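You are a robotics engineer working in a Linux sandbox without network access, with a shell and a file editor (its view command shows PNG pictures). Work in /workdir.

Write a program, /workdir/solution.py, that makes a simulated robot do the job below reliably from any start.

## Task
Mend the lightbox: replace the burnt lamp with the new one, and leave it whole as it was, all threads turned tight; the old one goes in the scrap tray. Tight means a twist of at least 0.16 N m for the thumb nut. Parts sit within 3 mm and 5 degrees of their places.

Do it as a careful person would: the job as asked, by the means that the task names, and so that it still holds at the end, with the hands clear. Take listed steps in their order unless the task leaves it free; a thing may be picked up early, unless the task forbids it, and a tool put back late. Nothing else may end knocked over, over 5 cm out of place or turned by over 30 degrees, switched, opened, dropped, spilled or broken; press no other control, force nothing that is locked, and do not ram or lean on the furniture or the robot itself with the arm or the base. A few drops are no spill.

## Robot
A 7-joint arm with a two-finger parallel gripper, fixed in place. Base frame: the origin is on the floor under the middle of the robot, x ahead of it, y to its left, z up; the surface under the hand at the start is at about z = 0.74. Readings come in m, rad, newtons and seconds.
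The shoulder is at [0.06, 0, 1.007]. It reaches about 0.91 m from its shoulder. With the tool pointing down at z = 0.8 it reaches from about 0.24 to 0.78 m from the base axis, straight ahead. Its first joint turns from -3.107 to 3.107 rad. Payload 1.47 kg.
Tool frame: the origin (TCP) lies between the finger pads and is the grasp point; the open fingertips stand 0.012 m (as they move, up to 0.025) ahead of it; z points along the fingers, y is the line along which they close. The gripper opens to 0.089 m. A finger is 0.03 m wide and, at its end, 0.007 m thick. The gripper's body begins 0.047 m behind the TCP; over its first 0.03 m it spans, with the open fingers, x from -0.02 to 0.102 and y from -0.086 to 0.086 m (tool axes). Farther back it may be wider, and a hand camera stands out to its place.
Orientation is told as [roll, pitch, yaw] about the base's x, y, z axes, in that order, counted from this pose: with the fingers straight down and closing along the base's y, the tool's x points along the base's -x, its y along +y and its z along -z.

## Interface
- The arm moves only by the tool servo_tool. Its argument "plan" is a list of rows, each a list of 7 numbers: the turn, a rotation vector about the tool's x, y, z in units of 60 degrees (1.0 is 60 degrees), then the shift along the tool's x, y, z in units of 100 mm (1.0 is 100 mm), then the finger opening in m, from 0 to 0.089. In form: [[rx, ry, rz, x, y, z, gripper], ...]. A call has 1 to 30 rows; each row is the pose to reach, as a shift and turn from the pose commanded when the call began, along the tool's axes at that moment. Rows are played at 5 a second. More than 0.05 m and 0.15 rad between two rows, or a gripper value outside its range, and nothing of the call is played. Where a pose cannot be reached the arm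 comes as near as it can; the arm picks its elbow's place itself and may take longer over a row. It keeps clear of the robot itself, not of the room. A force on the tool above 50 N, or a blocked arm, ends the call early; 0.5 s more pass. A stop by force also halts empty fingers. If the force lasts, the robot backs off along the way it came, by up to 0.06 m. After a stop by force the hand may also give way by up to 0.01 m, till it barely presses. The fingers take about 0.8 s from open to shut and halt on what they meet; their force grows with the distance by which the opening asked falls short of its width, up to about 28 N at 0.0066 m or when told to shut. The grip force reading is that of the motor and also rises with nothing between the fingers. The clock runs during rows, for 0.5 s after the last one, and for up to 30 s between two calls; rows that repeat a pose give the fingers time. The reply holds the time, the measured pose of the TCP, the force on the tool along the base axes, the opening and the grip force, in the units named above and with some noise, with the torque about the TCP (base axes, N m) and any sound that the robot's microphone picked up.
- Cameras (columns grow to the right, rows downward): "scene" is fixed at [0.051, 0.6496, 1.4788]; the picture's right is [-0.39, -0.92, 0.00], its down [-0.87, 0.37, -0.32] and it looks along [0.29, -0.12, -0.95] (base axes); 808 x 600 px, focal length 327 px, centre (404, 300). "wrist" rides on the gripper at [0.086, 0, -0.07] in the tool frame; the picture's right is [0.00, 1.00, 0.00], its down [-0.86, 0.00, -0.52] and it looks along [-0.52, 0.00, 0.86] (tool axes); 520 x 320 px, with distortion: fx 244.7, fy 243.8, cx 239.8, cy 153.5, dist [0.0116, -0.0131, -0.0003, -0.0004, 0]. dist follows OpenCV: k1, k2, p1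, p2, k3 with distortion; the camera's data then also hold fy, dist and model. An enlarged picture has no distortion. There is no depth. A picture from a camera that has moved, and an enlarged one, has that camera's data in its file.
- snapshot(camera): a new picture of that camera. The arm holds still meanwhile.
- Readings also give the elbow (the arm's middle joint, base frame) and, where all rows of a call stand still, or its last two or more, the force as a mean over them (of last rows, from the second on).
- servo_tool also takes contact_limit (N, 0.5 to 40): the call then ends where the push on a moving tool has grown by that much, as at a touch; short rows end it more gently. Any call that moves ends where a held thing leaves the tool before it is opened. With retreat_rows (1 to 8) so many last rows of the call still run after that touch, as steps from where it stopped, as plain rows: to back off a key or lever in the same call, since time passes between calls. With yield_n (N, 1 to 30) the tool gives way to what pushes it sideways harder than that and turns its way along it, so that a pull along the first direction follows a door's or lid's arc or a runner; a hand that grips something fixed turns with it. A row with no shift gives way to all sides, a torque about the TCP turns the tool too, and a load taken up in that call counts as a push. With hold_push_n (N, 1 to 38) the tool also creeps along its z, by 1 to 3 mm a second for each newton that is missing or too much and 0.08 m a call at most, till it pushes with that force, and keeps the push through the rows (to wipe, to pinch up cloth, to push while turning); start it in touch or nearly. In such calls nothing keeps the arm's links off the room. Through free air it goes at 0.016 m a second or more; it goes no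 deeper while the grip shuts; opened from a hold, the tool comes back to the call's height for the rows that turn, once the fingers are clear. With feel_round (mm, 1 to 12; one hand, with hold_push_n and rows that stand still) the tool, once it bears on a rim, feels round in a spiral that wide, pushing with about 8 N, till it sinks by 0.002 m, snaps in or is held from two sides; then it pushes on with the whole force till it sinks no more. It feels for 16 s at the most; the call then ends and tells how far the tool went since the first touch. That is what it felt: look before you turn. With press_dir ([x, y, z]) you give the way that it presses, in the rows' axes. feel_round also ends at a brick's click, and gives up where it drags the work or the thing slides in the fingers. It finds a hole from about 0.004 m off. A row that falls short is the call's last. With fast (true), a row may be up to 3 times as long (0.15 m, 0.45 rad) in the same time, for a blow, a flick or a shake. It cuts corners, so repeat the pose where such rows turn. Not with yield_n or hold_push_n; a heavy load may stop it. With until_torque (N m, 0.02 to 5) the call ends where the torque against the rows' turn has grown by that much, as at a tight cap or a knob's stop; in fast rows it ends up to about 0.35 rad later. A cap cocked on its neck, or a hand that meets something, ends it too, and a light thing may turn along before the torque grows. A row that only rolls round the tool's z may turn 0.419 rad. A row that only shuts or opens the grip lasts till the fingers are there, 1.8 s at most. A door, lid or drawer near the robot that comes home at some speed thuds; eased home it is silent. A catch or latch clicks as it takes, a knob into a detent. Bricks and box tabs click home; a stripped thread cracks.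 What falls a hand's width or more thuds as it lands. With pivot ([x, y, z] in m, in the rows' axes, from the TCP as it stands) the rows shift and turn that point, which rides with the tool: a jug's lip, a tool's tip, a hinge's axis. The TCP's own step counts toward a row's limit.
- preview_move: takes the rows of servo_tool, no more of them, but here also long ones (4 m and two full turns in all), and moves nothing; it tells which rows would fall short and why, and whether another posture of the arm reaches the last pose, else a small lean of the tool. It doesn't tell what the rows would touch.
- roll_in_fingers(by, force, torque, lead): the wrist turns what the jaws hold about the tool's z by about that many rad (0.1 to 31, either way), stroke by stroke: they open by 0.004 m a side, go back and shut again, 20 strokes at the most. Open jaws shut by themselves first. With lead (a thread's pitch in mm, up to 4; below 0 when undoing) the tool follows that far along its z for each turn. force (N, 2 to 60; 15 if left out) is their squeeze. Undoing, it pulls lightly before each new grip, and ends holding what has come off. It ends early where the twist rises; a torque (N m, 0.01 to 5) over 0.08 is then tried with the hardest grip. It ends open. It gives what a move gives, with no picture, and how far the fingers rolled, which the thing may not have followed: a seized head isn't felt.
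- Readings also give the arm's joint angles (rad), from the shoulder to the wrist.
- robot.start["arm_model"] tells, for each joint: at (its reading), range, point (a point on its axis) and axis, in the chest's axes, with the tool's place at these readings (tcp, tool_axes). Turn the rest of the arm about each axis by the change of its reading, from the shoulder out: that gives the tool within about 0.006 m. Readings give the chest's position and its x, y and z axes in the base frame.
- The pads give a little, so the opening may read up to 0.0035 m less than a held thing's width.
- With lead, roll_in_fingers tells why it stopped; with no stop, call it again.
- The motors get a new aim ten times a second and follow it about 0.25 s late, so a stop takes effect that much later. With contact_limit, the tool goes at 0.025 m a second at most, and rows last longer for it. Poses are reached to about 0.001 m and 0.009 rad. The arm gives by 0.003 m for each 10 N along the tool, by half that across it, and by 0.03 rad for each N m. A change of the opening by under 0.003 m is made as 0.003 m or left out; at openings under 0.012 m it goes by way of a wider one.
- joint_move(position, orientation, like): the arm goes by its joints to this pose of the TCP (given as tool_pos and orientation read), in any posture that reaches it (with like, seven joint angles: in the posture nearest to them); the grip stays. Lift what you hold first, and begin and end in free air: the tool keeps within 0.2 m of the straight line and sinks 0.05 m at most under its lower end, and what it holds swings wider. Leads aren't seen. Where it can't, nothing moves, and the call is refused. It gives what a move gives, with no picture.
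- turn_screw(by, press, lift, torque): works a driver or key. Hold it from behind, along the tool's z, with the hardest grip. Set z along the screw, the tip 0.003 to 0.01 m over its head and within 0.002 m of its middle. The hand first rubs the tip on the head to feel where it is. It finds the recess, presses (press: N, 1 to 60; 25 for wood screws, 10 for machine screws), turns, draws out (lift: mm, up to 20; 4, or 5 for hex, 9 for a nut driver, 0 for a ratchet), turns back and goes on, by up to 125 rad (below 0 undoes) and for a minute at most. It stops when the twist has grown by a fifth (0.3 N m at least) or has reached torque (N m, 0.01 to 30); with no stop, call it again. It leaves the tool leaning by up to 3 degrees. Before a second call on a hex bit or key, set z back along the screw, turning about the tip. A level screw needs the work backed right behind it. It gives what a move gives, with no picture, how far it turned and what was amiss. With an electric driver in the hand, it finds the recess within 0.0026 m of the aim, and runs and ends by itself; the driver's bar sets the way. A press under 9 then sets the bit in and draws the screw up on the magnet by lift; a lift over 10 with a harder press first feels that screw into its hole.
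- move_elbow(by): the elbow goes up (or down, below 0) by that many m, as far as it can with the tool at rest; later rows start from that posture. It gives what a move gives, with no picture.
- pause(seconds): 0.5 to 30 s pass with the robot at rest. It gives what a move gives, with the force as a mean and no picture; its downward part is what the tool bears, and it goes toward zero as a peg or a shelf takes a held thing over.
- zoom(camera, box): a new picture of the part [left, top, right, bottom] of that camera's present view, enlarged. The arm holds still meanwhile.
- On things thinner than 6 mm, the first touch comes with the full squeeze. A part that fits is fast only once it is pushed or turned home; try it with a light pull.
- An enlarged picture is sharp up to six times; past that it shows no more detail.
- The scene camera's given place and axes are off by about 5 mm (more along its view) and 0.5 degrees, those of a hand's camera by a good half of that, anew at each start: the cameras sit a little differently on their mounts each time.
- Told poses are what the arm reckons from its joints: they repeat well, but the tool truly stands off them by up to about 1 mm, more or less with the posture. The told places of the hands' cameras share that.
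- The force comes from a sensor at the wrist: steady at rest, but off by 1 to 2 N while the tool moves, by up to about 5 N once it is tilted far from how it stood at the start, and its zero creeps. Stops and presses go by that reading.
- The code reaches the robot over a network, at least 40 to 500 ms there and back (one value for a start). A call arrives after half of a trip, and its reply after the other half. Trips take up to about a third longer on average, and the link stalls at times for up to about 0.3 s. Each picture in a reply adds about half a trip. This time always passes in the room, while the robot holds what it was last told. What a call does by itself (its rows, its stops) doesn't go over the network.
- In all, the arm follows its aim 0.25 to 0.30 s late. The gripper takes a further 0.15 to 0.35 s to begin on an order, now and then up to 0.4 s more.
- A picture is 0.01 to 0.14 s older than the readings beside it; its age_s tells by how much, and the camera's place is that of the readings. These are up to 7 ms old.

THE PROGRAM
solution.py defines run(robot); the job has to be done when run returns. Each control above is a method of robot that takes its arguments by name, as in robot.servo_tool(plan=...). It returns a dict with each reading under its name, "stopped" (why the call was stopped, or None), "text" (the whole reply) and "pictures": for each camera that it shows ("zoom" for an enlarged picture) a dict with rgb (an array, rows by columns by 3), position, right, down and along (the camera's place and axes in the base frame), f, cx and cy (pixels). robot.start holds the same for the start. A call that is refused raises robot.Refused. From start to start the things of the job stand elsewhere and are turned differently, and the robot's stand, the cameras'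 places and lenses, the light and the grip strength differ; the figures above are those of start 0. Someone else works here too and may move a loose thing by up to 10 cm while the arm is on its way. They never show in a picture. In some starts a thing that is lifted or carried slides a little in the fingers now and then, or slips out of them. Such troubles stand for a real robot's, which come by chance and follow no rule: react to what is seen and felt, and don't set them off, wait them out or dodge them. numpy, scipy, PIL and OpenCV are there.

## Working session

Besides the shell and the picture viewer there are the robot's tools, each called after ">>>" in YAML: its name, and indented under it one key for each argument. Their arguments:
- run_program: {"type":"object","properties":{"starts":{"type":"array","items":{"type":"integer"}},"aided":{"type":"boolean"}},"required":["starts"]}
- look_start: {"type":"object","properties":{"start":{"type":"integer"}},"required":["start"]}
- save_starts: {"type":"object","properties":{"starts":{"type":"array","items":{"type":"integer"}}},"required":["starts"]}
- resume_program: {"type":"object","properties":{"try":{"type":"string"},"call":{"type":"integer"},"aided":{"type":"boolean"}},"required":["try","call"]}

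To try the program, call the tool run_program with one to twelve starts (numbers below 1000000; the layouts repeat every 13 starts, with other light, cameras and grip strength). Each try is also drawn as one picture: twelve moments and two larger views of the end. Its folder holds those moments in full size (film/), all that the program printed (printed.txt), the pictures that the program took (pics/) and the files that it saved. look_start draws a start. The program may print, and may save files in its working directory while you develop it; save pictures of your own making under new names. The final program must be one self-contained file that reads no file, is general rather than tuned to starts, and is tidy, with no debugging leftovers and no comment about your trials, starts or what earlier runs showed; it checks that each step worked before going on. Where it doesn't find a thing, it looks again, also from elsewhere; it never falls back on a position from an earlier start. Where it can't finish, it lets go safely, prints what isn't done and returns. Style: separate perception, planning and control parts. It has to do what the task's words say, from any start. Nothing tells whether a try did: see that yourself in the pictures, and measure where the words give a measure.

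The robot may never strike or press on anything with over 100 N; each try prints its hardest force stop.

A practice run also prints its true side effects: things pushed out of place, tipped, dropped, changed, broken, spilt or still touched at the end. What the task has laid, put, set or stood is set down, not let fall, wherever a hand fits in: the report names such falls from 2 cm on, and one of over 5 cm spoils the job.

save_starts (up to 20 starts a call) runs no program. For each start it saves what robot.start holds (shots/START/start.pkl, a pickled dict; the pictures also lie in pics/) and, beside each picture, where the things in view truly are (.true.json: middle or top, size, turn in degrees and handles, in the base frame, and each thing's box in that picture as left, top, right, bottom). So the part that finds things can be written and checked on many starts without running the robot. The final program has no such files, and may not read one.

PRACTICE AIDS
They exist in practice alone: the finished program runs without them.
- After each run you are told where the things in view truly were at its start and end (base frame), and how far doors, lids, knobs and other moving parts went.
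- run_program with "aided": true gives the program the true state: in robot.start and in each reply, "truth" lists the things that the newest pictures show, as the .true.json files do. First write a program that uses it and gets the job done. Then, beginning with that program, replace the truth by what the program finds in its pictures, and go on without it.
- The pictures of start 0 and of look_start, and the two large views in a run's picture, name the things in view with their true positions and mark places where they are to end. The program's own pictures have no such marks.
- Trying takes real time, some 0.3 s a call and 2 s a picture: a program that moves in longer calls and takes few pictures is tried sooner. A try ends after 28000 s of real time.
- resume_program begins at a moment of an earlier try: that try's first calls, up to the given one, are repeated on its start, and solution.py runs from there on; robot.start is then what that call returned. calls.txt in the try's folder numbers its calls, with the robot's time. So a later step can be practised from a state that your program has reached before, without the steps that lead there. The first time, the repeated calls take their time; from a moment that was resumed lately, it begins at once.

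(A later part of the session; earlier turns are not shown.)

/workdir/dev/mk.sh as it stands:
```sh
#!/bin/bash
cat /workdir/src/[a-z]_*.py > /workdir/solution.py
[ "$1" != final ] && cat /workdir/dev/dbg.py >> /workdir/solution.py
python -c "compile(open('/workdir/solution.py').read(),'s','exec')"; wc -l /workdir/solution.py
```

```bash
cd /workdir && cat src/d_planning.py src/e_control.py
```

```text
# ---------------------------------------------------------------------------------------------
# Planning: reach, clearance, paths, view points, grasps and free places
# ---------------------------------------------------------------------------------------------

ARM_LENGTH, WRIST_OFFSET, HAND_LENGTH = 0.6488, 0.076, 0.247
NEAREST, FARTHEST = 0.30, 0.685     # from the shoulder's axis, for fine work with the hand upright
ROLL_LIMIT = 2.4
CARD_SLOPE = 2.0                    # the standing cards lean back: rise over run
LOW_PASS, HIGH_PASS = 0.035, 0.070  # heights for passing over the small things and over the lightbox


def straight(start, goal, step, turn_step=0.12):
    """Evenly spaced poses on the straight way to the goal, without the start."""
    shift, turn = goal[:3, 3] - start[:3, 3], turn_of(inverse(start) @ goal)
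    count = max(1, int(np.ceil(max(norm(shift) / step, norm(turn) / turn_step) - 1e-6)))
    return [pose(shift * k / count) @ start @ pose(turn=turn * k / count) for k in range(1, count + 1)]


def blend(start, goal, part):
    """The level pose that lies this part of the way to the goal."""
    x, y, z = start[:3, 3] + part * (goal[:3, 3] - start[:3, 3])
    return flat(x, y, z, yaw_of(start) + part * wrap(yaw_of(goal) - yaw_of(start)))


class Planner:
    """Chooses poses and paths from what the world holds; it moves nothing.

    The hand's roll is its heading against the line from the shoulder: at 0 its camera is on the far side.
    """

    def __init__(self, world, shoulder):
        self.world, self.shoulder = world, shoulder

    def bearing(self, points):
        return np.arctan2(points[..., 1] - self.shoulder[1], points[..., 0] - self.shoulder[0])

    def radius(self, points):
        return norm(points[..., :2] - self.shoulder[:2], axis=-1)

    def point(self, bearing, radius, z):
        return np.array([*(self.shoulder[:2] + radius * np.array([np.cos(bearing), np.sin(bearing)])), z])

    def outward(self, position, angle):
        """The lean that points the fingers away from the shoulder by this angle."""
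        bearing = self.bearing(position)
        return angle * np.array([np.sin(bearing), -np.cos(bearing), 0])

    def hand(self, position, roll, lean=(0, 0, 0)):
        return pose(position, lean) @ flat(yaw=self.bearing(position) + roll) @ FINGERS_DOWN

    def roll_and_lean(self, tool):
        axis = np.cross(-UP, tool[:3, 2])
        lean = axis / (norm(axis) + 1e-12) * np.arcsin(min(1.0, norm(axis)))
        return wrap(yaw_of(pose(turn=-lean) @ tool) - self.bearing(tool[:3, 3])), lean

    def spare_reach(self, tool):
        wrist = tool[:3, 3] - HAND_LENGTH * tool[:3, 2]
        way = self.shoulder - wrist
        along = way @ tool[:3, 2]
        outer = ARM_LENGTH - np.hypot(along, norm(way - along * tool[:3, 2]) - WRIST_OFFSET)
        return min(outer, self.radius(wrist) - 0.22)

    def card_clearance(self, points):
        table = self.world.table
        if table is None:
            return 1.0
        height = points[:, 2] - self.world.level
        return np.where(height > 0.28, 1.0, table.at(table.tall, points) + height / CARD_SLOPE).min()

    def strain(self, tool, gap, spare=0.012):
        """By how much the hand at this pose overreaches, rolls too far or comes too near a card."""
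        points = [HAND_BODY, finger_points(gap)[::5]]
        if self.world.held:
            points.append(carried(self.world.grasp, self.world.held.footprint()))
        return (max(0, spare - self.spare_reach(tool))
                + 0.1 * max(0, abs(self.roll_and_lean(tool)[0]) - ROLL_LIMIT)
                + max(0, 0.005 - self.card_clearance(carried(tool, np.vstack(points)))))

    def crowding(self, tool, gap, but):
        """By how much the hand at this pose comes too near the things round it."""
        points = carried(tool, np.vstack([HAND_BODY, finger_points(gap)]))
        worst = 0.0
        for thing in self.world.lying(but):
            local = carried(inverse(thing.place), points)[:, None]
            low, high = thing.shape.blocks[:, 0], thing.shape.blocks[:, 1]
            worst = max(worst, 0.002 - np.maximum(low - local, local - high).max(2).min())
        return worst

    def lift_needed(self, tool, gap):
        """How much higher the hand and its load have to be to pass over what lies at this pose."""
        world = self.world
        points = [finger_points(gap), HAND_BODY]
        if world.held:
            points.append(carried(world.grasp, world.held.footprint()))
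        points = carried(tool, np.vstack(points))
        near_box = True if world.box.place is None else world.box.distance(points) < 0.05
        return max(0.0, (world.level + np.where(near_box, HIGH_PASS, LOW_PASS) - points[:, 2]).max())

    def route(self, start, goal, gap, roll=None):
        """Poses that lead up from the start, over the things and round the cards, and down to the goal."""
        (start_roll, start_lean), (goal_roll, goal_lean) = self.roll_and_lean(start), self.roll_and_lean(goal)
        if roll is not None:
            start_roll = roll + wrap(start_roll - roll)
        shift = goal[:3, 3] - start[:3, 3]
        if norm(shift[:2]) < 0.004 and norm(turn_of(inverse(start) @ goal)) < 0.03:
            return straight(start, goal, 0.02)
        count = int(max(norm(shift) / 0.03, abs(goal_roll - start_roll) / 0.12, norm(goal_lean - start_lean) / 0.1))
        ways = []
        for bulge in (0, 0.04, 0.08, 0.12, -0.08):
            way = []
            for part in np.linspace(0, 1, count + 3):
                position = start[:3, 3] + part * shift
                inward = self.radius(position) - bulge * min(1, 3 * part, 3 - 3 * part)
                way.append(self.hand(self.point(self.bearing(position), inward, position[2]),
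                                     start_roll + part * (goal_roll - start_roll),
                                     start_lean + part * (goal_lean - start_lean)))
            lifts = [self.lift_needed(tool, gap) for tool in way]
            way = [raised(tool, max(lifts[max(0, k - 1):k + 2])) for k, tool in enumerate(way)]
            ways.append((sum(self.strain(tool, gap, 0.005) for tool in way) + 0.02 * abs(bulge), way))
            if ways[-1][0] == 0:
                break
        way = min(ways, key=lambda each: each[0])[1]
        corners = [start, way[0], *way, way[-1], goal]
        return [tool for here, there in zip(corners, corners[1:]) for tool in straight(here, there, 0.03, 0.14)]

    def vantage(self, field, spots, heading, height, gap, turns=(0, 0.6, -0.6, 1.2, -1.2, 1.8, -1.8)):
        """The pose, near this heading and height, from which the hand's camera sees the spots best."""
        middle = spots.mean(0)
        leans = (0,) if self.world.held else (0, 0.3, 0.6)
        options = []
        for turn, ahead, aside, angle in itertools.product(turns, np.arange(-0.16, 0.13, 0.02),
                                                           (0, 0.045, -0.045, 0.09, -0.09), leans):
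            position = carried(flat(*middle[:2], self.world.level + height, heading + turn), [ahead, aside, 0])
            tool = pose(position, self.outward(position, angle)) @ flat(yaw=heading + turn) @ FINGERS_DOWN
            local = carried(inverse(tool), spots)
            unseen = 1 - field.shows(field.project(local)).mean()
            distance = norm(local - field.camera[:3, 3], axis=1).mean()
            options.append((unseen + distance + 0.1 * abs(turn) + 0.15 * angle, tool))
        best, best_cost = None, np.inf
        for cost, tool in sorted(options, key=lambda option: option[0]):
            if cost < best_cost:
                cost += 200 * self.strain(tool, gap)
            if cost < best_cost:
                best, best_cost = tool, cost
        return best

    @staticmethod
    def grip_pose(thing, heading, shift, pitch=0.0, tip=0.0, grip=None):
        """The tool's pose in the thing's frame when it holds the thing with this lean."""
        depth = tip_depth(thing.size[1])
        turned = flat(yaw=heading) @ pose(turn=(tip, 0, 0)) @ pose(turn=(0, -pitch, 0)) @ FINGERS_DOWN
        pinch = carried(turned, [-min(0.010, 0.025 * pitch), 0, depth - 0.005])
        half = thing.size[1] / 2 + (0.016 if tip else 0)
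        lowest = carried(turned, lattice(0.015, half, depth, 2, 2))[:, 2].min()
        return flat(shift - pinch[0], -pinch[1], (thing.grip if grip is None else grip) - lowest) @ turned

    def opening_for(self, thing, tool, extra=0.0):
        """The widest useful opening that fits between the thing's neighbours, and its crowding."""
        options = [(self.crowding(tool, thing.size[1] + extra + play, thing), -play) for play in (0.016, 0.010, 0.006)]
        crowding, play = min(options)
        return thing.size[1] + extra - play, crowding

    def upright_grasp(self, thing, goal=None, grip=None):
        """The best tool pose and opening for taking the thing from above, or None.

        With a goal, the hand has to be able to bring the thing there too.
        """
        if thing.round:
            square_on = self.bearing(thing.place[:3, 3]) - yaw_of(thing.place)
            holds = [(square_on + roll, 0.0, 0.0) for roll in np.arange(-4, 5) * 0.4]
        else:
            holds = [(heading, np.cos(heading) * (thing.shift + more), more)
                     for heading in (0, np.pi) for more in (0, 0.02, 0.04)]
        options = []
        for heading, shift, more in holds:
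            hold = self.grip_pose(thing, heading, shift, grip=grip)
            tool = thing.place @ hold
            opening, crowding = self.opening_for(thing, tool)
            strain = self.strain(tool, opening, 0.02)
            rolls = [self.roll_and_lean(tool)[0]]
            if goal is not None:
                strain += self.strain(goal @ hold, opening, 0.02)
                rolls.append(self.roll_and_lean(goal @ hold)[0])
            if strain < 0.005:
                options.append((300 * (strain + crowding) + 20 * more + 0.3 * max(map(abs, rolls)), tool, opening))
        return min(options, key=lambda option: option[0])[1:] if options else None

    def leaning_grasp(self, thing, grip):
        """The tool pose, opening and resulting grasp for a thing that an upright hand cannot take.

        A narrow, light thing may also be taken askew or from the side: the closing jaws square it up.
        """
        narrow = thing.size[1] < 0.02
        ends = thing.size[0] / 2 - (0.017 if narrow else 0.09)
        headings = ([self.bearing(thing.place[:3, 3]) - yaw_of(thing.place) + turn for turn in (0, 0.4, -0.4)]
                    if thing.round else (0, np.pi))
        options = []
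        for heading, shift, pitch, skew, tip in itertools.product(
                headings, (0,) if thing.round else np.linspace(-ends, ends, 5), np.arange(0, 0.95, 0.15),
                np.arange(-3, 4) * 0.17 if narrow else (0,), (0, 0.17, -0.17, 0.34, -0.34) if narrow else (0,)):
            tool = thing.place @ self.grip_pose(thing, heading + skew, shift, pitch, tip, grip)
            cost = 0.5 * pitch + 1.5 * abs(skew) + 3 * abs(tip) + 3 * abs(shift)
            options.append((cost + 300 * max(0, 0.012 - self.spare_reach(tool)), tool, skew,
                            self.grip_pose(thing, heading, shift, pitch, 0, grip)))
        best, best_cost = None, np.inf
        for cost, tool, skew, hold in sorted(options, key=lambda option: option[0]):
            if cost < best_cost:
                opening, crowding = self.opening_for(thing, tool, 0.038 * abs(skew))
                cost += 300 * (crowding + self.strain(tool, opening))
            if cost < best_cost:
                best, best_cost = (tool, opening, inverse(hold)), cost
        return best if best_cost < 8 else None

    def slide_grasp(self, handle, goal):
        """The tool pose, opening and grasp for sliding the lightbox, held by `handle`, to the goal."""
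        options = []
        for heading, shift, pitch in itertools.product((0, np.pi), np.arange(-3, 4) * 0.018, (0, 0.2, 0.4, 0.6)):
            hold = self.grip_pose(handle, heading, shift, pitch)
            tool, opening = handle.place @ hold, handle.size[1] + 0.014
            trouble = (self.strain(tool, opening) + self.strain(goal @ hold, opening)
                       + sum(self.crowding(place @ hold, opening, self.world.box) for place in (handle.place, goal)))
            cost = 300 * trouble + 10 * abs(shift) + 3 * pitch + 0.1 * abs(self.roll_and_lean(tool)[0])
            options.append((cost, tool, opening, inverse(hold)))
        return min(options, key=lambda option: option[0])[1:]

    def room(self, but):
        """The map of the distance to the nearest thing or to the end of the bare table."""
        table = self.world.table
        return np.min([table.bare] + [thing.distance(table.points) for thing in self.world.lying(but)], 0)

    def layings(self, thing, room, near, reach, yaws):
        """Ways to lay the thing round `near`: their positions, their yaws and the room round each."""
        middles = square(flat(*near[:2, 3], self.world.level), reach, 0.01).reshape(-1, 3)
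        rooms = [self.world.table.at(room, middles[:, None] + carried(flat(yaw=yaw), thing.footprint())).min(1)
                 for yaw in yaws]
        return np.tile(middles, (len(yaws), 1)), np.repeat(yaws, len(middles)), np.concatenate(rooms)

    def free_place(self, thing, heading, near, spoken_for=()):
        """A free place for the thing; `heading` is the hand's heading in the thing's frame."""
        table, room = self.world.table, self.room(thing)
        for other in spoken_for:
            room = np.minimum(room, other.distance(table.points))
        yaws = [self.bearing(near[:3, 3]) - heading] if thing.round else np.arange(0, 2 * np.pi, np.pi / 18)
        middles, yaws, rooms = self.layings(thing, room, near, 0.45, yaws)
        radius, roll = self.radius(middles), abs(wrap(yaws + heading - self.bearing(middles)))
        cost = (40 * np.maximum(0.04 - rooms, 0) + 300 * np.maximum(0.018 - rooms, 0)
                + norm(middles[:, :2] - near[:2, 3], axis=1) + 0.05 * roll + 3 * np.maximum(roll - 1.7, 0)
                + 3 * np.maximum(radius - 0.58, 0) + 100 * np.maximum(radius - FARTHEST + 0.025, 0)
                + 100 * np.maximum(NEAREST + 0.03 - radius, 0)
                + 10 * np.maximum(0.16 - table.at(table.tall, middles), 0))
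        best = cost.argmin()
        return flat(*middles[best], yaws[best]) if rooms[best] > 0.005 else None

    def awkwardness(self, middles, yaws):
        """How badly the lightbox would stand here for turning its nuts with the hand upright."""
        table = self.world.table
        along = STUD_X * np.stack([np.cos(yaws), np.sin(yaws), 0 * yaws], -1)
        studs = np.stack([middles + along, middles - along])
        radius = self.radius(studs)
        return (np.maximum(radius - FARTHEST, 0) + np.maximum(NEAREST - radius, 0)
                + np.maximum(0.09 - table.at(table.tall, studs), 0)).max(0)

    def box_is_workable(self):
        place = self.world.box.place
        return self.awkwardness(place[:3, 3], yaw_of(place)) < 0.005

    def box_place(self, near, workable):
        """The place nearest to `near` that the lightbox can be slid to; if asked, one good for working."""
        box, table = self.world.box, self.world.table
        room = self.room(box)
        turns = np.arange(-10, 11) * 0.08
        middles, yaws, rooms = self.layings(box, room, near, 0.25, yaw_of(near) + turns)
        cost = norm(middles[:, :2] - near[:2, 3], axis=1) + 0.15 * abs(yaws - yaw_of(near))
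        if workable:
            cost += 30 * self.awkwardness(middles, yaws) + 4 * np.maximum(0.03 - rooms, 0)
        least = min(0.01, *(table.at(room, carried(place, box.footprint())).min() for place in (box.place, near)))
        least = max(least, -0.02) - 0.003
        for best in (index for index in cost.argsort() if rooms[index] > least):
            goal = flat(*middles[best], yaws[best])
            swept = [carried(blend(box.place, goal, part), box.footprint()) for part in np.linspace(0.1, 1, 10)]
            if table.at(room, np.vstack(swept)).min() > least:
                return goal
        return box.place


# ---------------------------------------------------------------------------------------------
# Control: the arm, its touch and its grip
# ---------------------------------------------------------------------------------------------

class Mishap(Exception):
    """A step went wrong in a way that a new look and a new try may mend."""


class NotDone(Exception):
    """A step cannot be done."""


STROKE = 3.0    # the turn of a nut for each grip


class Arm:
    """Moves the tool through absolute poses; `aim` is the pose that the arm was last told to hold."""

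    def __init__(self, robot):
        self.robot = robot
        self.reading = robot.start
        self.aim = self.tool
        self.opening = WIDE_OPEN if self.reading['finger_force'] < 3 and self.gap > 0.085 else self.gap
        self.loaded = False

    @property
    def tool(self):
        return tool_pose(self.reading)

    @property
    def gap(self):
        return self.reading['finger_gap']

    @property
    def roll(self):
        return -self.reading['joint angles'][6]

    @property
    def load(self):
        """The mean force and the torque on the tool in the last still rows."""
        return np.array(self.reading.get('mean force', self.reading['ft_force'])), np.array(self.reading['moment'])

    def play(self, poses, openings=None, **options):
        """Plays the poses as rows. True if all were reached, False if the arm was stopped."""
        rows = list(zip(poses, [self.opening] * len(poses) if openings is None else openings))
        while rows:
            steps = [inverse(self.aim) @ tool for tool, _ in rows[:30]]
            steps = list(itertools.takewhile(lambda step: norm(turn_of(step)) < 3.1, steps))
            sent, rows = rows[:len(steps)], rows[len(steps):]
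            self.reading = self.robot.servo_tool(
                plan=[[*map(float, turn_of(step) / (np.pi / 3)), *map(float, step[:3, 3] / 0.1), float(opening)]
                      for step, (_, opening) in zip(steps, sent)], **options)
            self.aim, self.opening = sent[-1]
            short = 'out of reach' in self.reading['text']
            if short or self.reading['stopped']:
                self.aim = self.tool
            if self.loaded and self.opening == 0 and self.gap < 0.008:
                self.loaded = False
                raise Mishap('it slipped out of the fingers')
            if short:
                raise Mishap('a pose was out of reach')
            if self.reading['stopped']:
                return False
        return True

    def follow(self, poses, opening=None):
        """Goes along a free way and comes to rest; the opening changes at its end."""
        openings = [self.opening] * len(poses) + [self.opening if opening is None else opening] * 2
        if not self.play(poses + poses[-1:] * 2, openings):
            raise Mishap(f'the arm was stopped: {self.reading["stopped"]}')

    def move(self, goal, step=0.02):
        self.follow(straight(self.aim, goal, step))

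    def rest(self):
        self.follow([self.aim])

    def settle(self, goal):
        """Takes out what error remains at the goal; a small swing of the wrist frees its last joint."""
        for _ in range(4):
            error = inverse(self.tool) @ goal
            if norm(error[:3, 3]) < 0.0003 and norm(turn_of(error)) < 0.0025:
                break
            swing = [goal @ flat(yaw=0.03)] * 2 if abs(turn_of(error)[2]) > 0.002 else []
            self.aim = self.aim @ inverse(pose(error[:3, 3]))
            self.follow(swing + [goal])

    def feel_to(self, goal, limit=3.0, step=0.003):
        """Goes straight toward the goal until it touches something; gives how far short it stopped."""
        if self.play(straight(self.aim, goal, step), contact_limit=limit):
            return 0.0
        return norm(self.tool[:3, 3] - goal[:3, 3])

    def set_opening(self, opening):
        self.loaded = False
        self.play([self.aim] * 2, [opening] * 2)

    def shut_on(self, width):
        """Shuts the fingers; True if they then hold something of this width."""
        self.set_opening(0.0)
        self.loaded = -0.004 < self.gap - width < 0.003
        return self.loaded

    def ease_elbow(self):
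        """Brings the elbow back up when it has swung to the side."""
        if abs(self.reading['joint angles'][2]) > 0.45:
            self.reading = self.robot.move_elbow(by=0.3)
            self.aim = self.tool

    def stroke(self, way, rise, opening, **options):
        """Opens, turns back, grips and gives the nut between the fingers one stroke.

        `way` is 1 for undoing and -1 for doing up. The hand stands where the stroke is to end,
        `rise` short of its height there. False if the stroke was stopped.
        """
        end = self.aim
        back = [end @ flat(yaw=way * STROKE * k / 8) for k in range(9)]
        self.loaded = False
        self.play(back + back[-1:], [opening] * 9 + [0.0])
        return self.play([raised(tool, rise * k / 8) for k, tool in enumerate(back[::-1])], **options)

    def twist(self, by, torque):
        """Turns the nut with the hardest grip; True if the twist rose to the torque. It ends open."""
        self.loaded = False
        self.reading = self.robot.roll_in_fingers(by=by, force=40, torque=torque,
                                                  lead=float(np.sign(by)) * THREAD_PITCH * 1000)
        self.aim, self.opening = self.tool, min(self.gap, WIDE_OPEN)
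        return 'rose to the torque' in (self.reading['stopped'] or '')

    def pull(self, distance):
        """Pulls the held thing up a little and lets it back; gives the force that this took."""
        start = self.aim
        self.rest()
        slack = self.load[0][2]
        self.follow([raised(start, distance)] * 2)
        taut = self.load[0][2]
        self.follow([start])
        return slack - taut
```

```bash
cd /workdir && cat src/f_job.py
```

```text
# ---------------------------------------------------------------------------------------------
# The job
# ---------------------------------------------------------------------------------------------

LOOK_HEIGHT = 0.125
TIGHT = 0.24
NUDGES = [(0, 0), (0, 0), (1, 0), (-1, 0), (0, 1), (0, -1), (1, 1), (-1, -1), (1, -1), (-1, 1)]


class Job:
    def __init__(self, robot):
        self.robot = robot
        self.world, self.eyes, self.arm = World(), Eyes(robot), Arm(robot)
        shoulder = np.add(robot.start['chest position'], robot.start['arm_model']['point'][1])
        self.plan = Planner(self.world, shoulder)
        self.home = None
        self.box_was_slid = False

    # Getting about

    def go(self, goal, opening=None):
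        arm = self.arm
        arm.follow(self.plan.route(arm.aim, goal, arm.gap, arm.roll), opening)
        if not self.world.held:
            arm.ease_elbow()

    def look_from(self, tool):
        self.go(tool, None if self.world.held else WIDE_OPEN)
        if not self.world.held and self.arm.gap < WIDE_OPEN - 0.003:
            self.arm.rest()
        return self.look()

    def look(self):
        """A view from where the hand is. The grasp on a held part is measured anew in it."""
        world = self.world
        view = self.eyes.hand(self.arm.gap)
        if world.held:
            match, place = find_in_hand(view, world.held, view.tool @ world.grasp)
            if match > FAIR_MATCH:
                world.grasp = inverse(view.tool) @ place
            view.cover(view.tool @ world.grasp, world.held.shape.blocks)
        return view

    def easy_heading(self, thing):
        """The heading along the thing that rolls the wrist least."""
        bearing = self.plan.bearing(thing.place[:3, 3])
        return bearing if thing.round else bearing + wrap(2 * (yaw_of(thing.place) - bearing)) / 2

    # Finding things

    def sweep(self, bearing, lean=0.68):
        """Views of the table from high above, round this bearing."""
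        bearings = bearing + np.array([-0.6, -0.2, 0.2, 0.6])
        if self.plan.bearing(self.arm.aim[:3, 3]) > bearing:
            bearings = bearings[::-1]
        views = []
        for each in bearings:
            position = self.plan.point(each, 0.55, self.world.level + 0.31)
            self.go(self.plan.hand(position, 0, self.plan.outward(position, lean)), 0.02)
            views.append(self.eyes.hand(self.arm.gap))
        return views

    def survey(self):
        """Finds the lightbox, the tray and the new lamp, and maps the table."""
        world, plan = self.world, self.plan
        match, place = find_far([self.eyes.scene()], world.box, flat(z=world.level), 1.0)
        bearing = plan.bearing((place if match > FAIR_MATCH else self.arm.aim)[:3, 3])
        views = []
        for turn, lean in ((0, 0.68), (0, 0.9), (0.9, 0.68), (-0.9, 0.68), (0, 0.4)):
            views += self.sweep(bearing + turn, lean)
            around = flat(*plan.point(bearing + turn, 0.6, world.level))
            for thing in (world.box, world.tray, world.lamp):
                if thing.place is None:
                    match, place = find_far(views, thing, around, 0.6)
                    if match > GOOD_MATCH:
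                        world.set_place(thing, levelled(place, world.level))
                if thing is world.box and thing.place is not None:
                    self.take_grey(views)
            if len(world.lying()) == 3:
                world.table = Table(views, world.level, world.lying())
                return
        missing = [thing.name for thing in (world.box, world.tray, world.lamp) if thing.place is None]
        raise NotDone('not found: ' + ', '.join(missing))

    def take_grey(self, views):
        greys = [grey for view in views if (grey := grey_round(view, self.world.box.place)) is not None]
        if greys:
            self.eyes.grey = np.median(greys, 0)
            for view in views:
                view.grey = self.eyes.grey

    def feel_table(self):
        """Measures the table's height by a light touch on a free spot."""
        world, arm = self.world, self.arm
        spot = self.free_place(world.nuts[0], 0.0, world.box.place)
        touching = spot @ flat(z=tip_depth(0.02)) @ FINGERS_DOWN
        self.go(raised(touching, 0.02), 0.02)
        short = arm.feel_to(raised(touching, -0.02), 2.5, 0.0015)
        level = arm.tool[2, 3] - tip_depth(0.02)
        arm.move(raised(arm.aim, 0.02))
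        if short and abs(level - world.level) < 0.016:
            world.level = level
        for thing in world.lying():
            world.set_place(thing, at_height(thing.place, world.level))

    def calibrate(self):
        """Measures how the hand's camera sits, from views of the lightbox at different headings."""
        world, box = self.world, self.world.box
        spots = carried(box.place, box.footprint(0.005, NUT_SEAT))
        bearing = self.plan.bearing(box.place[:3, 3])
        views, sightings = [], []
        for roll, height in ((-2.0, 0.16), (-0.7, 0.12), (0.7, 0.16), (2.0, 0.12)):
            field = self.eyes.field(WIDE_OPEN, world)
            view = self.look_from(self.plan.vantage(field, spots, bearing + roll, height, WIDE_OPEN, (0,)))
            match, place = find_near(view, box, 0.02, np.arange(-3, 4) * 0.003, UNSURE_HEIGHT)
            if match > FAIR_MATCH:
                views.append(view)
                sightings.append(place)
        result = calibrate(views, sightings, box.shape, world.level) if len(views) >= 3 else None
        if result is None:
            self.locate(box, spreads=UNSURE_HEIGHT)
            raise Mishap('the views of the lightbox disagree')
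        self.eyes.correct(result[0])
        world.set_place(box, result[1])
        self.home = box.place

    def locate(self, thing, heading=None, focus=None, spreads=ON_TABLE):
        """Looks at a thing from close by and notes its place; looks farther afield if it is gone."""
        world = self.world
        misses = 0
        for _ in range(8):
            spots = carried(thing.place, thing.footprint(0.004 + 0.03 * misses, thing.size[2] / 2)
                            if focus is None or misses else focus)
            facing = (self.easy_heading(thing) if heading is None else heading) + (0, 0, 1.2, -1.2)[misses % 4]
            height = (LOOK_HEIGHT if not world.held else 0.10) + 0.04 * misses
            gap = self.arm.gap if world.held else WIDE_OPEN
            view = self.look_from(self.plan.vantage(self.eyes.field(gap, world), spots, facing, height, gap))
            match, place = self.recognise(view, thing, spreads)
            if match < FAIR_MATCH:
                misses += 1
                if misses == 4:
                    break
                continue
            steady = apart(place, thing.place) < 0.012 and abs(wrap(yaw_of(place) - yaw_of(thing.place))) < 0.1
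            world.set_place(thing, levelled(place, world.level))
            if steady and not misses:
                return view
            misses = 0
        raise Mishap(f'the {thing.name} is not to be seen')

    def recognise(self, view, thing, spreads):
        if thing.round:
            for other in self.world.lying(thing):
                view.cover(other.place, other.shape.blocks)
        near = find_near(view, thing, 0.012, spreads=spreads)
        if near[0] > GOOD_MATCH:
            return near
        return max(near, find_near(view, thing, 0.15, spreads=spreads), key=lambda match: match[0])

    def free_place(self, thing, heading, near):
        """A free place for the thing that leaves room for the bigger parts still to come off."""
        world, spoken_for = self.world, []
        for other in (world.face, world.frame):
            if other.seated and other is not thing and other.size[2] > thing.size[2] * (not thing.round):
                spoken_for.append(copy.copy(other))
                spoken_for[-1].place = self.plan.free_place(
                    other, self.easy_heading(other) - yaw_of(other.place), world.box.place, spoken_for[:-1])
                if spoken_for[-1].place is None:
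                    spoken_for.pop()
        place = self.plan.free_place(thing, heading, near, spoken_for)
        if place is None:
            place = self.plan.free_place(thing, heading, near)
        if place is None:
            raise NotDone(f'there is no free place for the {thing.name}')
        return place

    # Taking and laying down

    def reach_down(self, thing, tool, opening):
        """Brings the open fingers down round a thing and shuts them on it."""
        arm = self.arm
        above = raised(tool, thing.size[2] + 0.008)
        self.go(above, opening)
        arm.settle(above)
        if arm.feel_to(tool) > 0.003 and arm.feel_to(tool, 5.0, 0.002) > 0.003:
            arm.move(above)
            raise Mishap(f'the fingers met something beside the {thing.name}')
        if not arm.shut_on(thing.size[1]):
            arm.set_opening(opening)
            arm.move(above)
            raise Mishap(f'the fingers did not get the {thing.name}')

    def take(self, part, tool, opening, grasp=None):
        """Grips a part and lifts it clear."""
        self.reach_down(part, tool, opening)
        self.lift(part, inverse(tool) @ part.place if grasp is None else grasp)

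    def lift(self, part, grasp):
        world, arm = self.world, self.arm
        world.held, world.grasp = part, grasp
        rise = 0.008 + (part.entry if part.seated else 0.004)
        world.set_seated(part, False)
        arm.move(raised(arm.aim, rise), 0.006)

    def let_go(self, place):
        """Opens the fingers a little round the held part, which now lies at this place, and draws back."""
        world, arm = self.world, self.arm
        part, world.held = world.held, None
        part.place = place
        arm.set_opening(part.size[1] + 0.007)
        arm.move(raised(arm.aim, part.size[2] + 0.008), 0.01)

    def set_down(self, place):
        """Sets the held part down gently at this place."""
        world, arm = self.world, self.arm
        self.go(raised(place @ inverse(world.grasp), 0.012))
        self.look()
        tool = place @ inverse(world.grasp)
        arm.move(raised(tool, 0.008))
        short = arm.feel_to(raised(tool, -0.008), 2.5, 0.0015)
        if not short or arm.tool[2, 3] - tool[2, 3] > 0.004:
            arm.move(raised(tool, 0.02))
            raise Mishap(f'the {world.held.name} found no level footing')
        self.let_go(place)

    def park(self):
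        """Lays the held part on a free place of the table."""
        world = self.world
        heading = yaw_of(inverse(world.grasp))
        self.set_down(self.free_place(world.held, heading, world.box.place))

    def fetch(self, part, goal):
        """Takes a loose part so that it can be brought to the goal, laying it nearer first if need be."""
        for _ in range(3):
            self.locate(part)
            if part is not self.world.face and goal is not None and not part.round:
                options = [self.plan.upright_grasp(part, goal @ flat(yaw=turn)) for turn in (0, np.pi)]
                grasp = min((each for each in options if each), default=None,
                            key=lambda each: abs(self.plan.roll_and_lean(each[0])[0]))
            else:
                grasp = self.plan.upright_grasp(part, goal)
            if grasp:
                return self.take(part, *grasp)
            grasp = self.plan.leaning_grasp(part, 0.002)
            if grasp is None:
                raise NotDone(f'the {part.name} is out of reach')
            self.take(part, *grasp)
            self.look()
            self.park()
        raise Mishap(f'the {part.name} could not be brought within reach')

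    # The lightbox

    def slide_box(self, near, workable):
        """Slides the lightbox over the table, holding it by its uppermost wide part."""
        world, arm, box = self.world, self.arm, self.world.box
        goal = self.plan.box_place(near, workable)
        handle = Thing(box.name, box.shape, (0.240, 0.048, FACE_SEAT), LAMP_SEAT + 0.003)
        for cover in (world.face, world.frame):
            if cover.seated:
                handle.size[1:], handle.grip = (cover.size[1], cover.seat[2, 3] + cover.size[2]), cover.seat[2, 3]
        handle.place = box.place
        tool, opening, grasp = self.plan.slide_grasp(handle, goal)
        self.reach_down(handle, tool, opening)
        self.box_was_slid = True
        way = [raised(blend(box.place, goal, part) @ inverse(grasp), 0.002)
               for part in np.linspace(0, 1, 4 + int(apart(box.place, goal) / 0.008
                                                     + abs(wrap(yaw_of(goal) - yaw_of(box.place))) / 0.04))]
        try:
            arm.follow(way + [goal @ inverse(grasp)])
        finally:
            world.set_place(box, levelled(arm.tool @ grasp, world.level))
        arm.set_opening(opening)
        arm.move(raised(arm.aim, 0.03), 0.01)

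    def ready_box(self, heading=None):
        """Finds the lightbox and, where the hand cannot work on it as it stands, slides it nearer."""
        self.locate(self.world.box, heading)
        for _ in range(2):
            if not self.plan.box_is_workable():
                self.slide_box(self.world.box.place, workable=True)
                self.locate(self.world.box, heading)

    def put_box_back(self):
        box = self.world.box
        for _ in range(2):
            self.locate(box)
            if self.box_was_slid and (apart(box.place, self.home) > 0.008
                                      or abs(wrap(yaw_of(box.place) - yaw_of(self.home))) > 0.06):
                self.slide_box(self.home, workable=False)
            else:
                return

    def over_nut(self, nut, roll, rise=0.0):
        return self.plan.hand(nut.place[:3, 3] + (nut.grip + tip_depth(nut.size[1]) + rise) * UP, roll)

    def unscrew(self, nut):
        """Turns a nut off its stud and lifts it."""
        arm, opening = self.arm, nut.size[1] + 0.011
        self.ready_box()
        self.reach_down(nut, self.over_nut(nut, 0.0), opening)
        arm.twist(-0.8, 0.6)
        self.go_round_nut(nut, STROKE / 2, opening)
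        start = arm.aim[2, 3]
        lead = THREAD_PITCH * STROKE / (2 * np.pi)
        for count in range(1, 25):
            arm.stroke(1, min(lead, start + THREAD_LENGTH + 0.0005 - arm.aim[2, 3]), opening)
            if count * lead > 0.9 * THREAD_LENGTH and arm.pull(0.002) < 1.0:
                break
        else:
            raise Mishap('the nut did not come off')
        if not arm.shut_on(nut.size[1]):
            raise Mishap('the fingers lost the nut')
        self.lift(nut, inverse(self.plan.grip_pose(nut, 0, 0)))

    def go_round_nut(self, nut, roll, opening):
        """Opens the fingers and rolls the hand round the nut between them."""
        arm = self.arm
        arm.set_opening(opening)
        goal = self.over_nut(nut, roll, arm.aim[2, 3] - self.over_nut(nut, 0)[2, 3])
        start = arm.roll + wrap(self.plan.roll_and_lean(arm.aim)[0] - arm.roll)
        rolls = np.linspace(start, roll, 2 + int(abs(roll - start) / 0.12))
        arm.follow([self.plan.hand(goal[:3, 3], each) for each in rolls])

    def remove(self, part):
        """Takes a part off the lightbox, or picks it up again where it has fallen, and lays it aside."""
        world = self.world
        if part.seated and part.round:
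            self.unscrew(part)
        elif part.seated:
            self.ready_box()
            grasp = self.plan.upright_grasp(part)
            if grasp is None:
                raise Mishap(f'the {part.name} is out of reach')
            self.take(part, *grasp)
        elif world.held is not part:
            self.fetch(part, None)
        if part is world.burnt:
            self.scrap()
        else:
            self.park()

    def scrap(self):
        """Lays the held lamp in the tray."""
        world, tray = self.world, self.world.tray
        self.locate(tray)
        turn = self.easy_heading(tray) - yaw_of(tray.place) - yaw_of(inverse(world.grasp))
        self.set_down(tray.place @ flat(z=TRAY_FLOOR, yaw=np.pi * round(turn / np.pi)))

    def seat_of(self, part):
        """Where the held part is to sit, turned the way that suits the wrist if it has no right way round."""
        world = self.world
        seat = world.box.place @ part.seat
        if part is world.face:
            return seat
        turns = np.arange(-np.pi, np.pi, 0.1) if part.round else (0, np.pi)
        return min((seat @ flat(yaw=turn) for turn in turns),
                   key=lambda place: abs(self.plan.roll_and_lean(place @ inverse(world.grasp))[0]))

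    def insert(self, part):
        """Lowers the held part onto its pins or studs, searching round a little if it lands on them."""
        world, arm = self.world, self.arm
        rest = THREAD_LENGTH if part.round else 0.0
        for count, nudge in enumerate(NUDGES):
            if count in (0, 1, 6):
                heading = yaw_of(self.seat_of(part) @ inverse(world.grasp))
                focus = lattice(0.03, 0.03, NUT_SEAT, 3, 3) + [part.seat[0, 3], 0, 0] if part.round else None
                self.locate(world.box, heading, focus)
                if not self.plan.box_is_workable():
                    raise Mishap('the lightbox has been moved out of easy reach')
            seat = self.seat_of(part)
            tool = seat @ flat(*(0.0016 * np.array(nudge)), rest) @ inverse(world.grasp)
            above = raised(tool, part.entry - rest + 0.004)
            self.go(above)
            arm.settle(above)
            if self.slide_on(tool, part.entry - rest):
                return seat
            arm.move(above, 0.004)
        raise Mishap(f'the {part.name} does not go on')

    def slide_on(self, tool, depth):
        """Feels whether the held part goes on; if so, brings it down to rest at this tool pose."""
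        arm = self.arm
        force, torque = arm.load
        if arm.feel_to(raised(tool, depth - 0.004), 2.5, 0.0015):
            return False
        arm.rest()
        if arm.load[0][2] - force[2] > 1.5 or norm(arm.load[1] - torque) > 0.12:
            return False
        arm.feel_to(raised(tool, 0.002), 5.0, 0.003)
        arm.feel_to(raised(tool, -0.002), 3.0, 0.0015)
        return arm.tool[2, 3] - tool[2, 3] < 0.002

    def install(self, part):
        """Puts a part in its place on the lightbox and checks that it sits there."""
        world = self.world
        if not part.seated:
            if world.held is not part:
                if not self.plan.box_is_workable():
                    self.ready_box()
                self.fetch(part, None if part.round else world.box.place @ part.seat)
            seat = self.insert(part)
            if part.round:
                world.held = None
                part.place = seat
                world.set_seated(part, True)
                self.screw_on(part)
            else:
                self.let_go(seat)
                world.set_seated(part, True)
        self.check_seat(part)

    def screw_on(self, nut):
        """Runs the nut between the fingers down its thread and tightens it."""
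        arm, opening = self.arm, nut.size[1] + 0.011
        self.go_round_nut(nut, -STROKE / 2, opening)
        lead = THREAD_PITCH * STROKE / (2 * np.pi)
        for _ in range(int(THREAD_LENGTH / lead)):
            if not arm.stroke(-1, -lead, opening, until_torque=0.35):
                break
        self.tighten(nut)

    def tighten(self, nut):
        arm, opening = self.arm, nut.size[1] + 0.011
        for _ in range(5):
            self.go_round_nut(nut, 1.2, opening)
            if arm.twist(3.0, TIGHT):
                break
        else:
            raise Mishap('the nut does not get tight')
        arm.set_opening(opening)
        arm.move(raised(arm.aim, 0.02), 0.01)

    def check_seat(self, part):
        view = self.locate(self.world.box)
        match, place = best_match([view], part.shape, [part.place], (0.002, 0.002, 0.003, 0.02, 0.02, 0.01))
        offset = inverse(part.place) @ place
        if match < FAIR_MATCH or norm(offset[:3, 3]) > 0.003:
            raise Mishap(f'the {part.name} does not sit right')

    # The whole

    def attempt(self, step, *arguments):
        """Runs a step, and runs it again after a mishap."""
        for tries_left in range(5, -1, -1):
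            try:
                return step(*arguments)
            except (Mishap, self.robot.Refused) as mishap:
                print(f'Mishap: {mishap}')
                self.note_loss()
                if not tries_left:
                    raise NotDone(str(mishap)) from mishap

    def note_loss(self):
        """After a mishap, notes a part that has left the fingers as lying under them."""
        world, arm = self.world, self.arm
        if world.held and not arm.loaded:
            world.held.place = levelled(arm.tool @ world.grasp, world.level)
            world.held = None

    def steps(self):
        world = self.world
        first, second = world.nuts
        return [('find the things', self.survey), ('feel the table', self.feel_table),
                ('measure the lightbox', self.calibrate),
                ('take off the first nut', self.remove, first), ('take off the second nut', self.remove, second),
                ('take off the frame', self.remove, world.frame), ('take off the face', self.remove, world.face),
                ('lay the burnt lamp in the tray', self.remove, world.burnt),
                ('put in the new lamp', self.install, world.lamp), ('put on the face', self.install, world.face),
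                ('put on the frame', self.install, world.frame),
                ('tighten the first nut', self.install, first), ('tighten the second nut', self.install, second),
                ('put the lightbox back', self.put_box_back)]

    def withdraw(self):
        """Lays down what the hand still holds and takes the hand away."""
        world, arm = self.world, self.arm
        if world.held:
            self.attempt(self.park)
        if arm.opening == 0:
            arm.set_opening(min(WIDE_OPEN, arm.gap + 0.01))
        position = arm.aim[:3, 3]
        self.go(self.plan.hand(self.plan.point(self.plan.bearing(position), 0.45, world.level + 0.26), 0), WIDE_OPEN)

    def run(self):
        steps = self.steps()
        try:
            while steps:
                self.attempt(*steps[0][1:])
                steps.pop(0)
            print('The lightbox is mended.')
        except NotDone as trouble:
            print(f'Not done ({trouble}): ' + '; '.join(step[0] for step in steps))
        try:
            self.withdraw()
        except (Mishap, NotDone, self.robot.Refused) as trouble:
            print(f'The hand could not be taken clear: {trouble}')


def run(robot):
    Job(robot).run()
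```

```bash
cd /workdir && cat dev/dbg.py; cat dev/core.py
```

```text
# ---- development harness (not part of the final program) ----
import pickle, time, traceback
np.set_printoptions(precision=4, suppress=True, linewidth=200)
LOG = open('log.txt', 'w')
REC = []
def log(*a): print(*a, file=LOG, flush=True)
def show(P): return '(%.4f %.4f %.4f y%.2f t%.2f)' % (*P[:3, 3], np.degrees(yaw_of(P)), np.degrees(tilt_of(P)))
class Spy:
    def __init__(s, robot): s._r = robot; s.start = robot.start; s.Refused = robot.Refused; s.n = 0; s.truth = None; s.t = 0
    def __getattr__(s, name):
        def call(**kw):
            s.n += 1
            r = getattr(s._r, name)(**kw)
            if name in ('snapshot', 'zoom'):
                s.truth = r.get('truth'); log('#%d snap' % s.n)
                if s.truth: log('    T', [(t['name'][:9], t['centre'], t['yaw'], t['tilt']) for t in s.truth if 'centre' in t and not any(k in t['name'] for k in ('mailer', 'leaf'))])
            elif 'tool_pos' in r:
                s.t = r['t']
                extra = [x for x in r['text'].split('\n') if x.split(':')[0] not in ('t','tool_pos','orientation','ft_force','moment','finger_gap','finger_force','joint angles','elbow','chest position','chest axes',"joints allow a turn about the tool's z of",'mean force')]
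                o = {k: v for k, v in kw.items() if k != 'plan'}
                log('#%d' % s.n, name[:5], len(kw.get('plan', [])), o or '', 't', r['t'], r['tool_pos'], r['orientation'], 'F', r.get('mean force', r['ft_force']), 'M', r['moment'], 'g', r['finger_gap'], r['finger_force'], 'q3,7', r['joint angles'][2], r['joint angles'][6], extra or '')
            return r
        return call
def trace(cls, name, after=None):
    f = getattr(cls, name)
    def g(self, *a, **k):
        log('>', name, [x.name if isinstance(x, Thing) else show(x) if isinstance(x, np.ndarray) and x.shape == (4, 4) else '' for x in a])
        try: r = f(self, *a, **k)
        except Mishap as e: log('!!', name, e); raise
        if after: after(self, r, *a)
        return r
    setattr(cls, name, g)
def spy_fn(name):
    f = globals()[name]
    def g(*a, **k):
        t0 = time.time(); r = f(*a, **k)
        log('   =', name, a[1].name, a[2] if name == 'find_near' else '', round(float(r[0]), 2), show(r[1]), '%.1fs' % (time.time() - t0),
            ('d ' + str(np.round(1e3 * np.r_[(inverse(a[2]) @ r[1])[:3, 3], turn_of(inverse(a[2]) @ r[1])], 1))) if name == 'find_in_hand' else '')
        if name != 'find_far':
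            v = copy.copy(a[0]); v.rgb = np.uint8(v.rgb); v.open = v.open.copy()
            REC.append(dict(fn=name, n=SPY.n, view=v.__dict__, thing=a[1].name, shape=a[1].shape.__dict__, size=a[1].size, prior=a[1].place, args=a[2:], result=r))
        return r
    globals()[name] = g
for n in ('find_near', 'find_far', 'find_in_hand'): spy_fn(n)
for n in 'survey feel_table locate reach_down lift let_go set_down park fetch slide_box unscrew remove insert slide_on install screw_on tighten check_seat put_box_back withdraw'.split():
    if hasattr(Job, n): trace(Job, n)
trace(Job, 'calibrate', lambda s, r: log('   calib', np.round(1e3 * np.r_[s.eyes.correction[:3, 3], turn_of(s.eyes.correction)], 1), show(s.world.box.place), 'level', s.world.level))
trace(Arm, 'settle', lambda s, r, goal: log('   settled', np.round(1e3 * np.r_[(inverse(goal) @ s.tool)[:3, 3], turn_of(inverse(goal) @ s.tool)], 1)))
_bm = best_match
def best_match(views, shape, guesses, spreads, **o):
    r = _bm(views, shape, guesses, spreads, **o)
    if spreads not in (ON_TABLE, UNSURE_HEIGHT, IN_HAND): log('   = check', round(float(r[0]), 2), np.round(1e3 * np.r_[(inverse(guesses[0]) @ r[1])[:3, 3], turn_of(inverse(guesses[0]) @ r[1])], 1))
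    return r
def run(robot):
    global SPY
    SPY = Spy(robot); job = Job(SPY); t0 = time.time()
    try: job.run()
    except Exception: print(traceback.format_exc()[-900:])
    print('calls', SPY.n, 'sim', SPY.t, 'real', round(time.time() - t0))
    pickle.dump(dict(rec=REC, table=job.world.table and {k: np.float16(v) for k, v in job.world.table.__dict__.items() if k != 'points'}, corr=job.eyes.correction, mount=job.eyes.mount, grey=job.eyes.grey), open('rec.pkl', 'wb'))
import sys,pickle,glob,json,os
for f in sorted(glob.glob('/workdir/src/[a-z]_*.py')): exec(compile(open(f).read(),f,'exec'),globals())
np.set_printoptions(precision=4,suppress=True,linewidth=170)
from PIL import Image
def loadpic(f):
    p=json.load(open(f[:-4]+'.json')); p={k:(np.array(v) if isinstance(v,list) else v) for k,v in p.items()}; p['rgb']=np.array(Image.open(f).convert('RGB')); return p
def overlay(view,items,k=2):
    im=cv2.resize(np.uint8(view.rgb*(0.6+0.4*view.open[...,None])+np.array([0,50,0])*(1-view.open[...,None])),None,fx=k,fy=k,interpolation=cv2.INTER_CUBIC)
    for shape,place in items:
        pts,n,px,st,_=match_edges(view,shape,place,1.5)
        u=view.project(carried(place,pts))
        for a,b,s in zip(u,px,st):
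            good=s>0.4 and norm(a-b)<1
            cv2.circle(im,tuple(int(round(x*16)) for x in ((a+0.5)*k-0.5)),16,(0,255,0) if good else (255,0,255),-1,cv2.LINE_AA,4)
    return im
def sheet(ims,cols,out='/tmp/m.png'):
    h=max(i.shape[0] for i in ims);w=max(i.shape[1] for i in ims)
    W=np.zeros((h*((len(ims)+cols-1)//cols),w*cols,3),np.uint8)
    for n,i in enumerate(ims): W[(n//cols)*h:(n//cols)*h+i.shape[0],(n%cols)*w:(n%cols)*w+i.shape[1]]=i
    Image.fromarray(W).save(out)
def tpose(t,z=None): return flat(t['centre'][0],t['centre'][1],t['foot_top_z'][0] if z is None else z,np.radians(t['yaw']))
```

```bash
cd /workdir && dev/mk.sh
```

```text
1648 /workdir/solution.py
```

>>> run_program:
  starts: [12]
  aided: true

```text
start 12: the program ran to its end; ended at 581 s after 251 calls; force stops 0; side effects: lb burnt is still touched; picture: runs/016_start12/film.png
truly, at the start (base frame, m): lightbox housing middle [0.632, 0.003, 0.768], turned -25.0 degrees; new lamp middle [0.715, 0.206, 0.75], turned -45.0 degrees; sign face middle [0.632, 0.003, 0.765], turned -25.0 degrees; face frame middle [0.632, 0.003, 0.779], turned -25.0 degrees; thumb nut middle [0.535, 0.048, 0.791], turned -25.0 degrees; thumb nut middle [0.728, -0.041, 0.791], turned -25.0 degrees; scrap tray top [0.525, 0.278, 0.744], turned -45.0 degrees
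truly, at the end (base frame, m): lightbox housing middle [0.63, 0.004, 0.768], turned -25.0 degrees; new lamp middle [0.715, 0.206, 0.75], turned -45.0 degrees; sign face middle [0.659, 0.114, 0.749], turned -20.0 degrees; face frame middle [0.604, 0.409, 0.745], turned -40.0 degrees; thumb nut middle [0.602, 0.224, 0.747], turned 8.0 degrees; thumb nut middle [0.695, -0.116, 0.747], turned 15.0 degrees; burnt lamp middle [0.721, 0.033, 0.777], turned -20.0 degrees; scrap tray top [0.525, 0.278, 0.744], turned -45.0 degrees; scrap tray middle [0.525, 0.278, 0.752], turned -45.0 degrees; leaflet middle [0.842, 0.375, 0.873], turned -49.0 degrees
truly, parts that move: brown mailer right inner wall turns from 90 (shut) to 0 (open) degrees: 0 at the start, 0 to 0 on the way, 0 at the end; brown mailer right wall top turns from 90 (shut) to 0 (open) degrees: 0 at the start, 0 to 0 on the way, 0 at the end; brown mailer right back ear turns from 90 (shut) to 0 (open) degrees: 0 at the start, 0 to 0 on the way, 0 at the end; brown mailer right outer wall turns from 90 (shut) to 0 (open) degrees: 0 at the start, 0 to 0 on the way, 0 at the end; brown mailer right lid wing turns from 90 (shut) to 0 (open) degrees: 0 at the start, 0 to 0 on the way, 0 at the end; brown mailer right front ear turns from 90 (shut) to 0 (open) degrees: -0 at the start, -0 to -0 on the way, -0 at the end; brown mailer lid turns from 90 (shut) to 0 (open) degrees: -0 at the start, -0 to -0 on the way, -0 at the end; brown mailer tuck flap turns from 90 (shut) to 0 (open) degrees: -0 at the start, -0 to -0 on the way, -0 at the end
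Mishap: the burnt lamp found no level footing
Mishap: the burnt lamp found no level footing
Mishap: the burnt lamp found no level footing
Mishap: the burnt lamp found no level footing
Mishap: the burnt lamp found no level footing
Mishap: the burnt lamp found no level footing
Not done (the burnt lamp found no level footing): lay the burnt lamp in the tray; put in the new lamp; put on the face; put on the frame; tighten the first nut; tighten the second nut; put the lightbox back
Mishap: the burnt lamp found no level footing
Mishap: the burnt lamp found no level footing
Mishap: the burnt lamp found no level footing
Mishap: the burnt lamp found no level footing
Mishap: the burnt lamp found no level footing
Mishap: the burnt lamp found no level footing
The hand could not be taken clear: the burnt lamp found no level footing
calls 251 sim 580.9 real 1056
```

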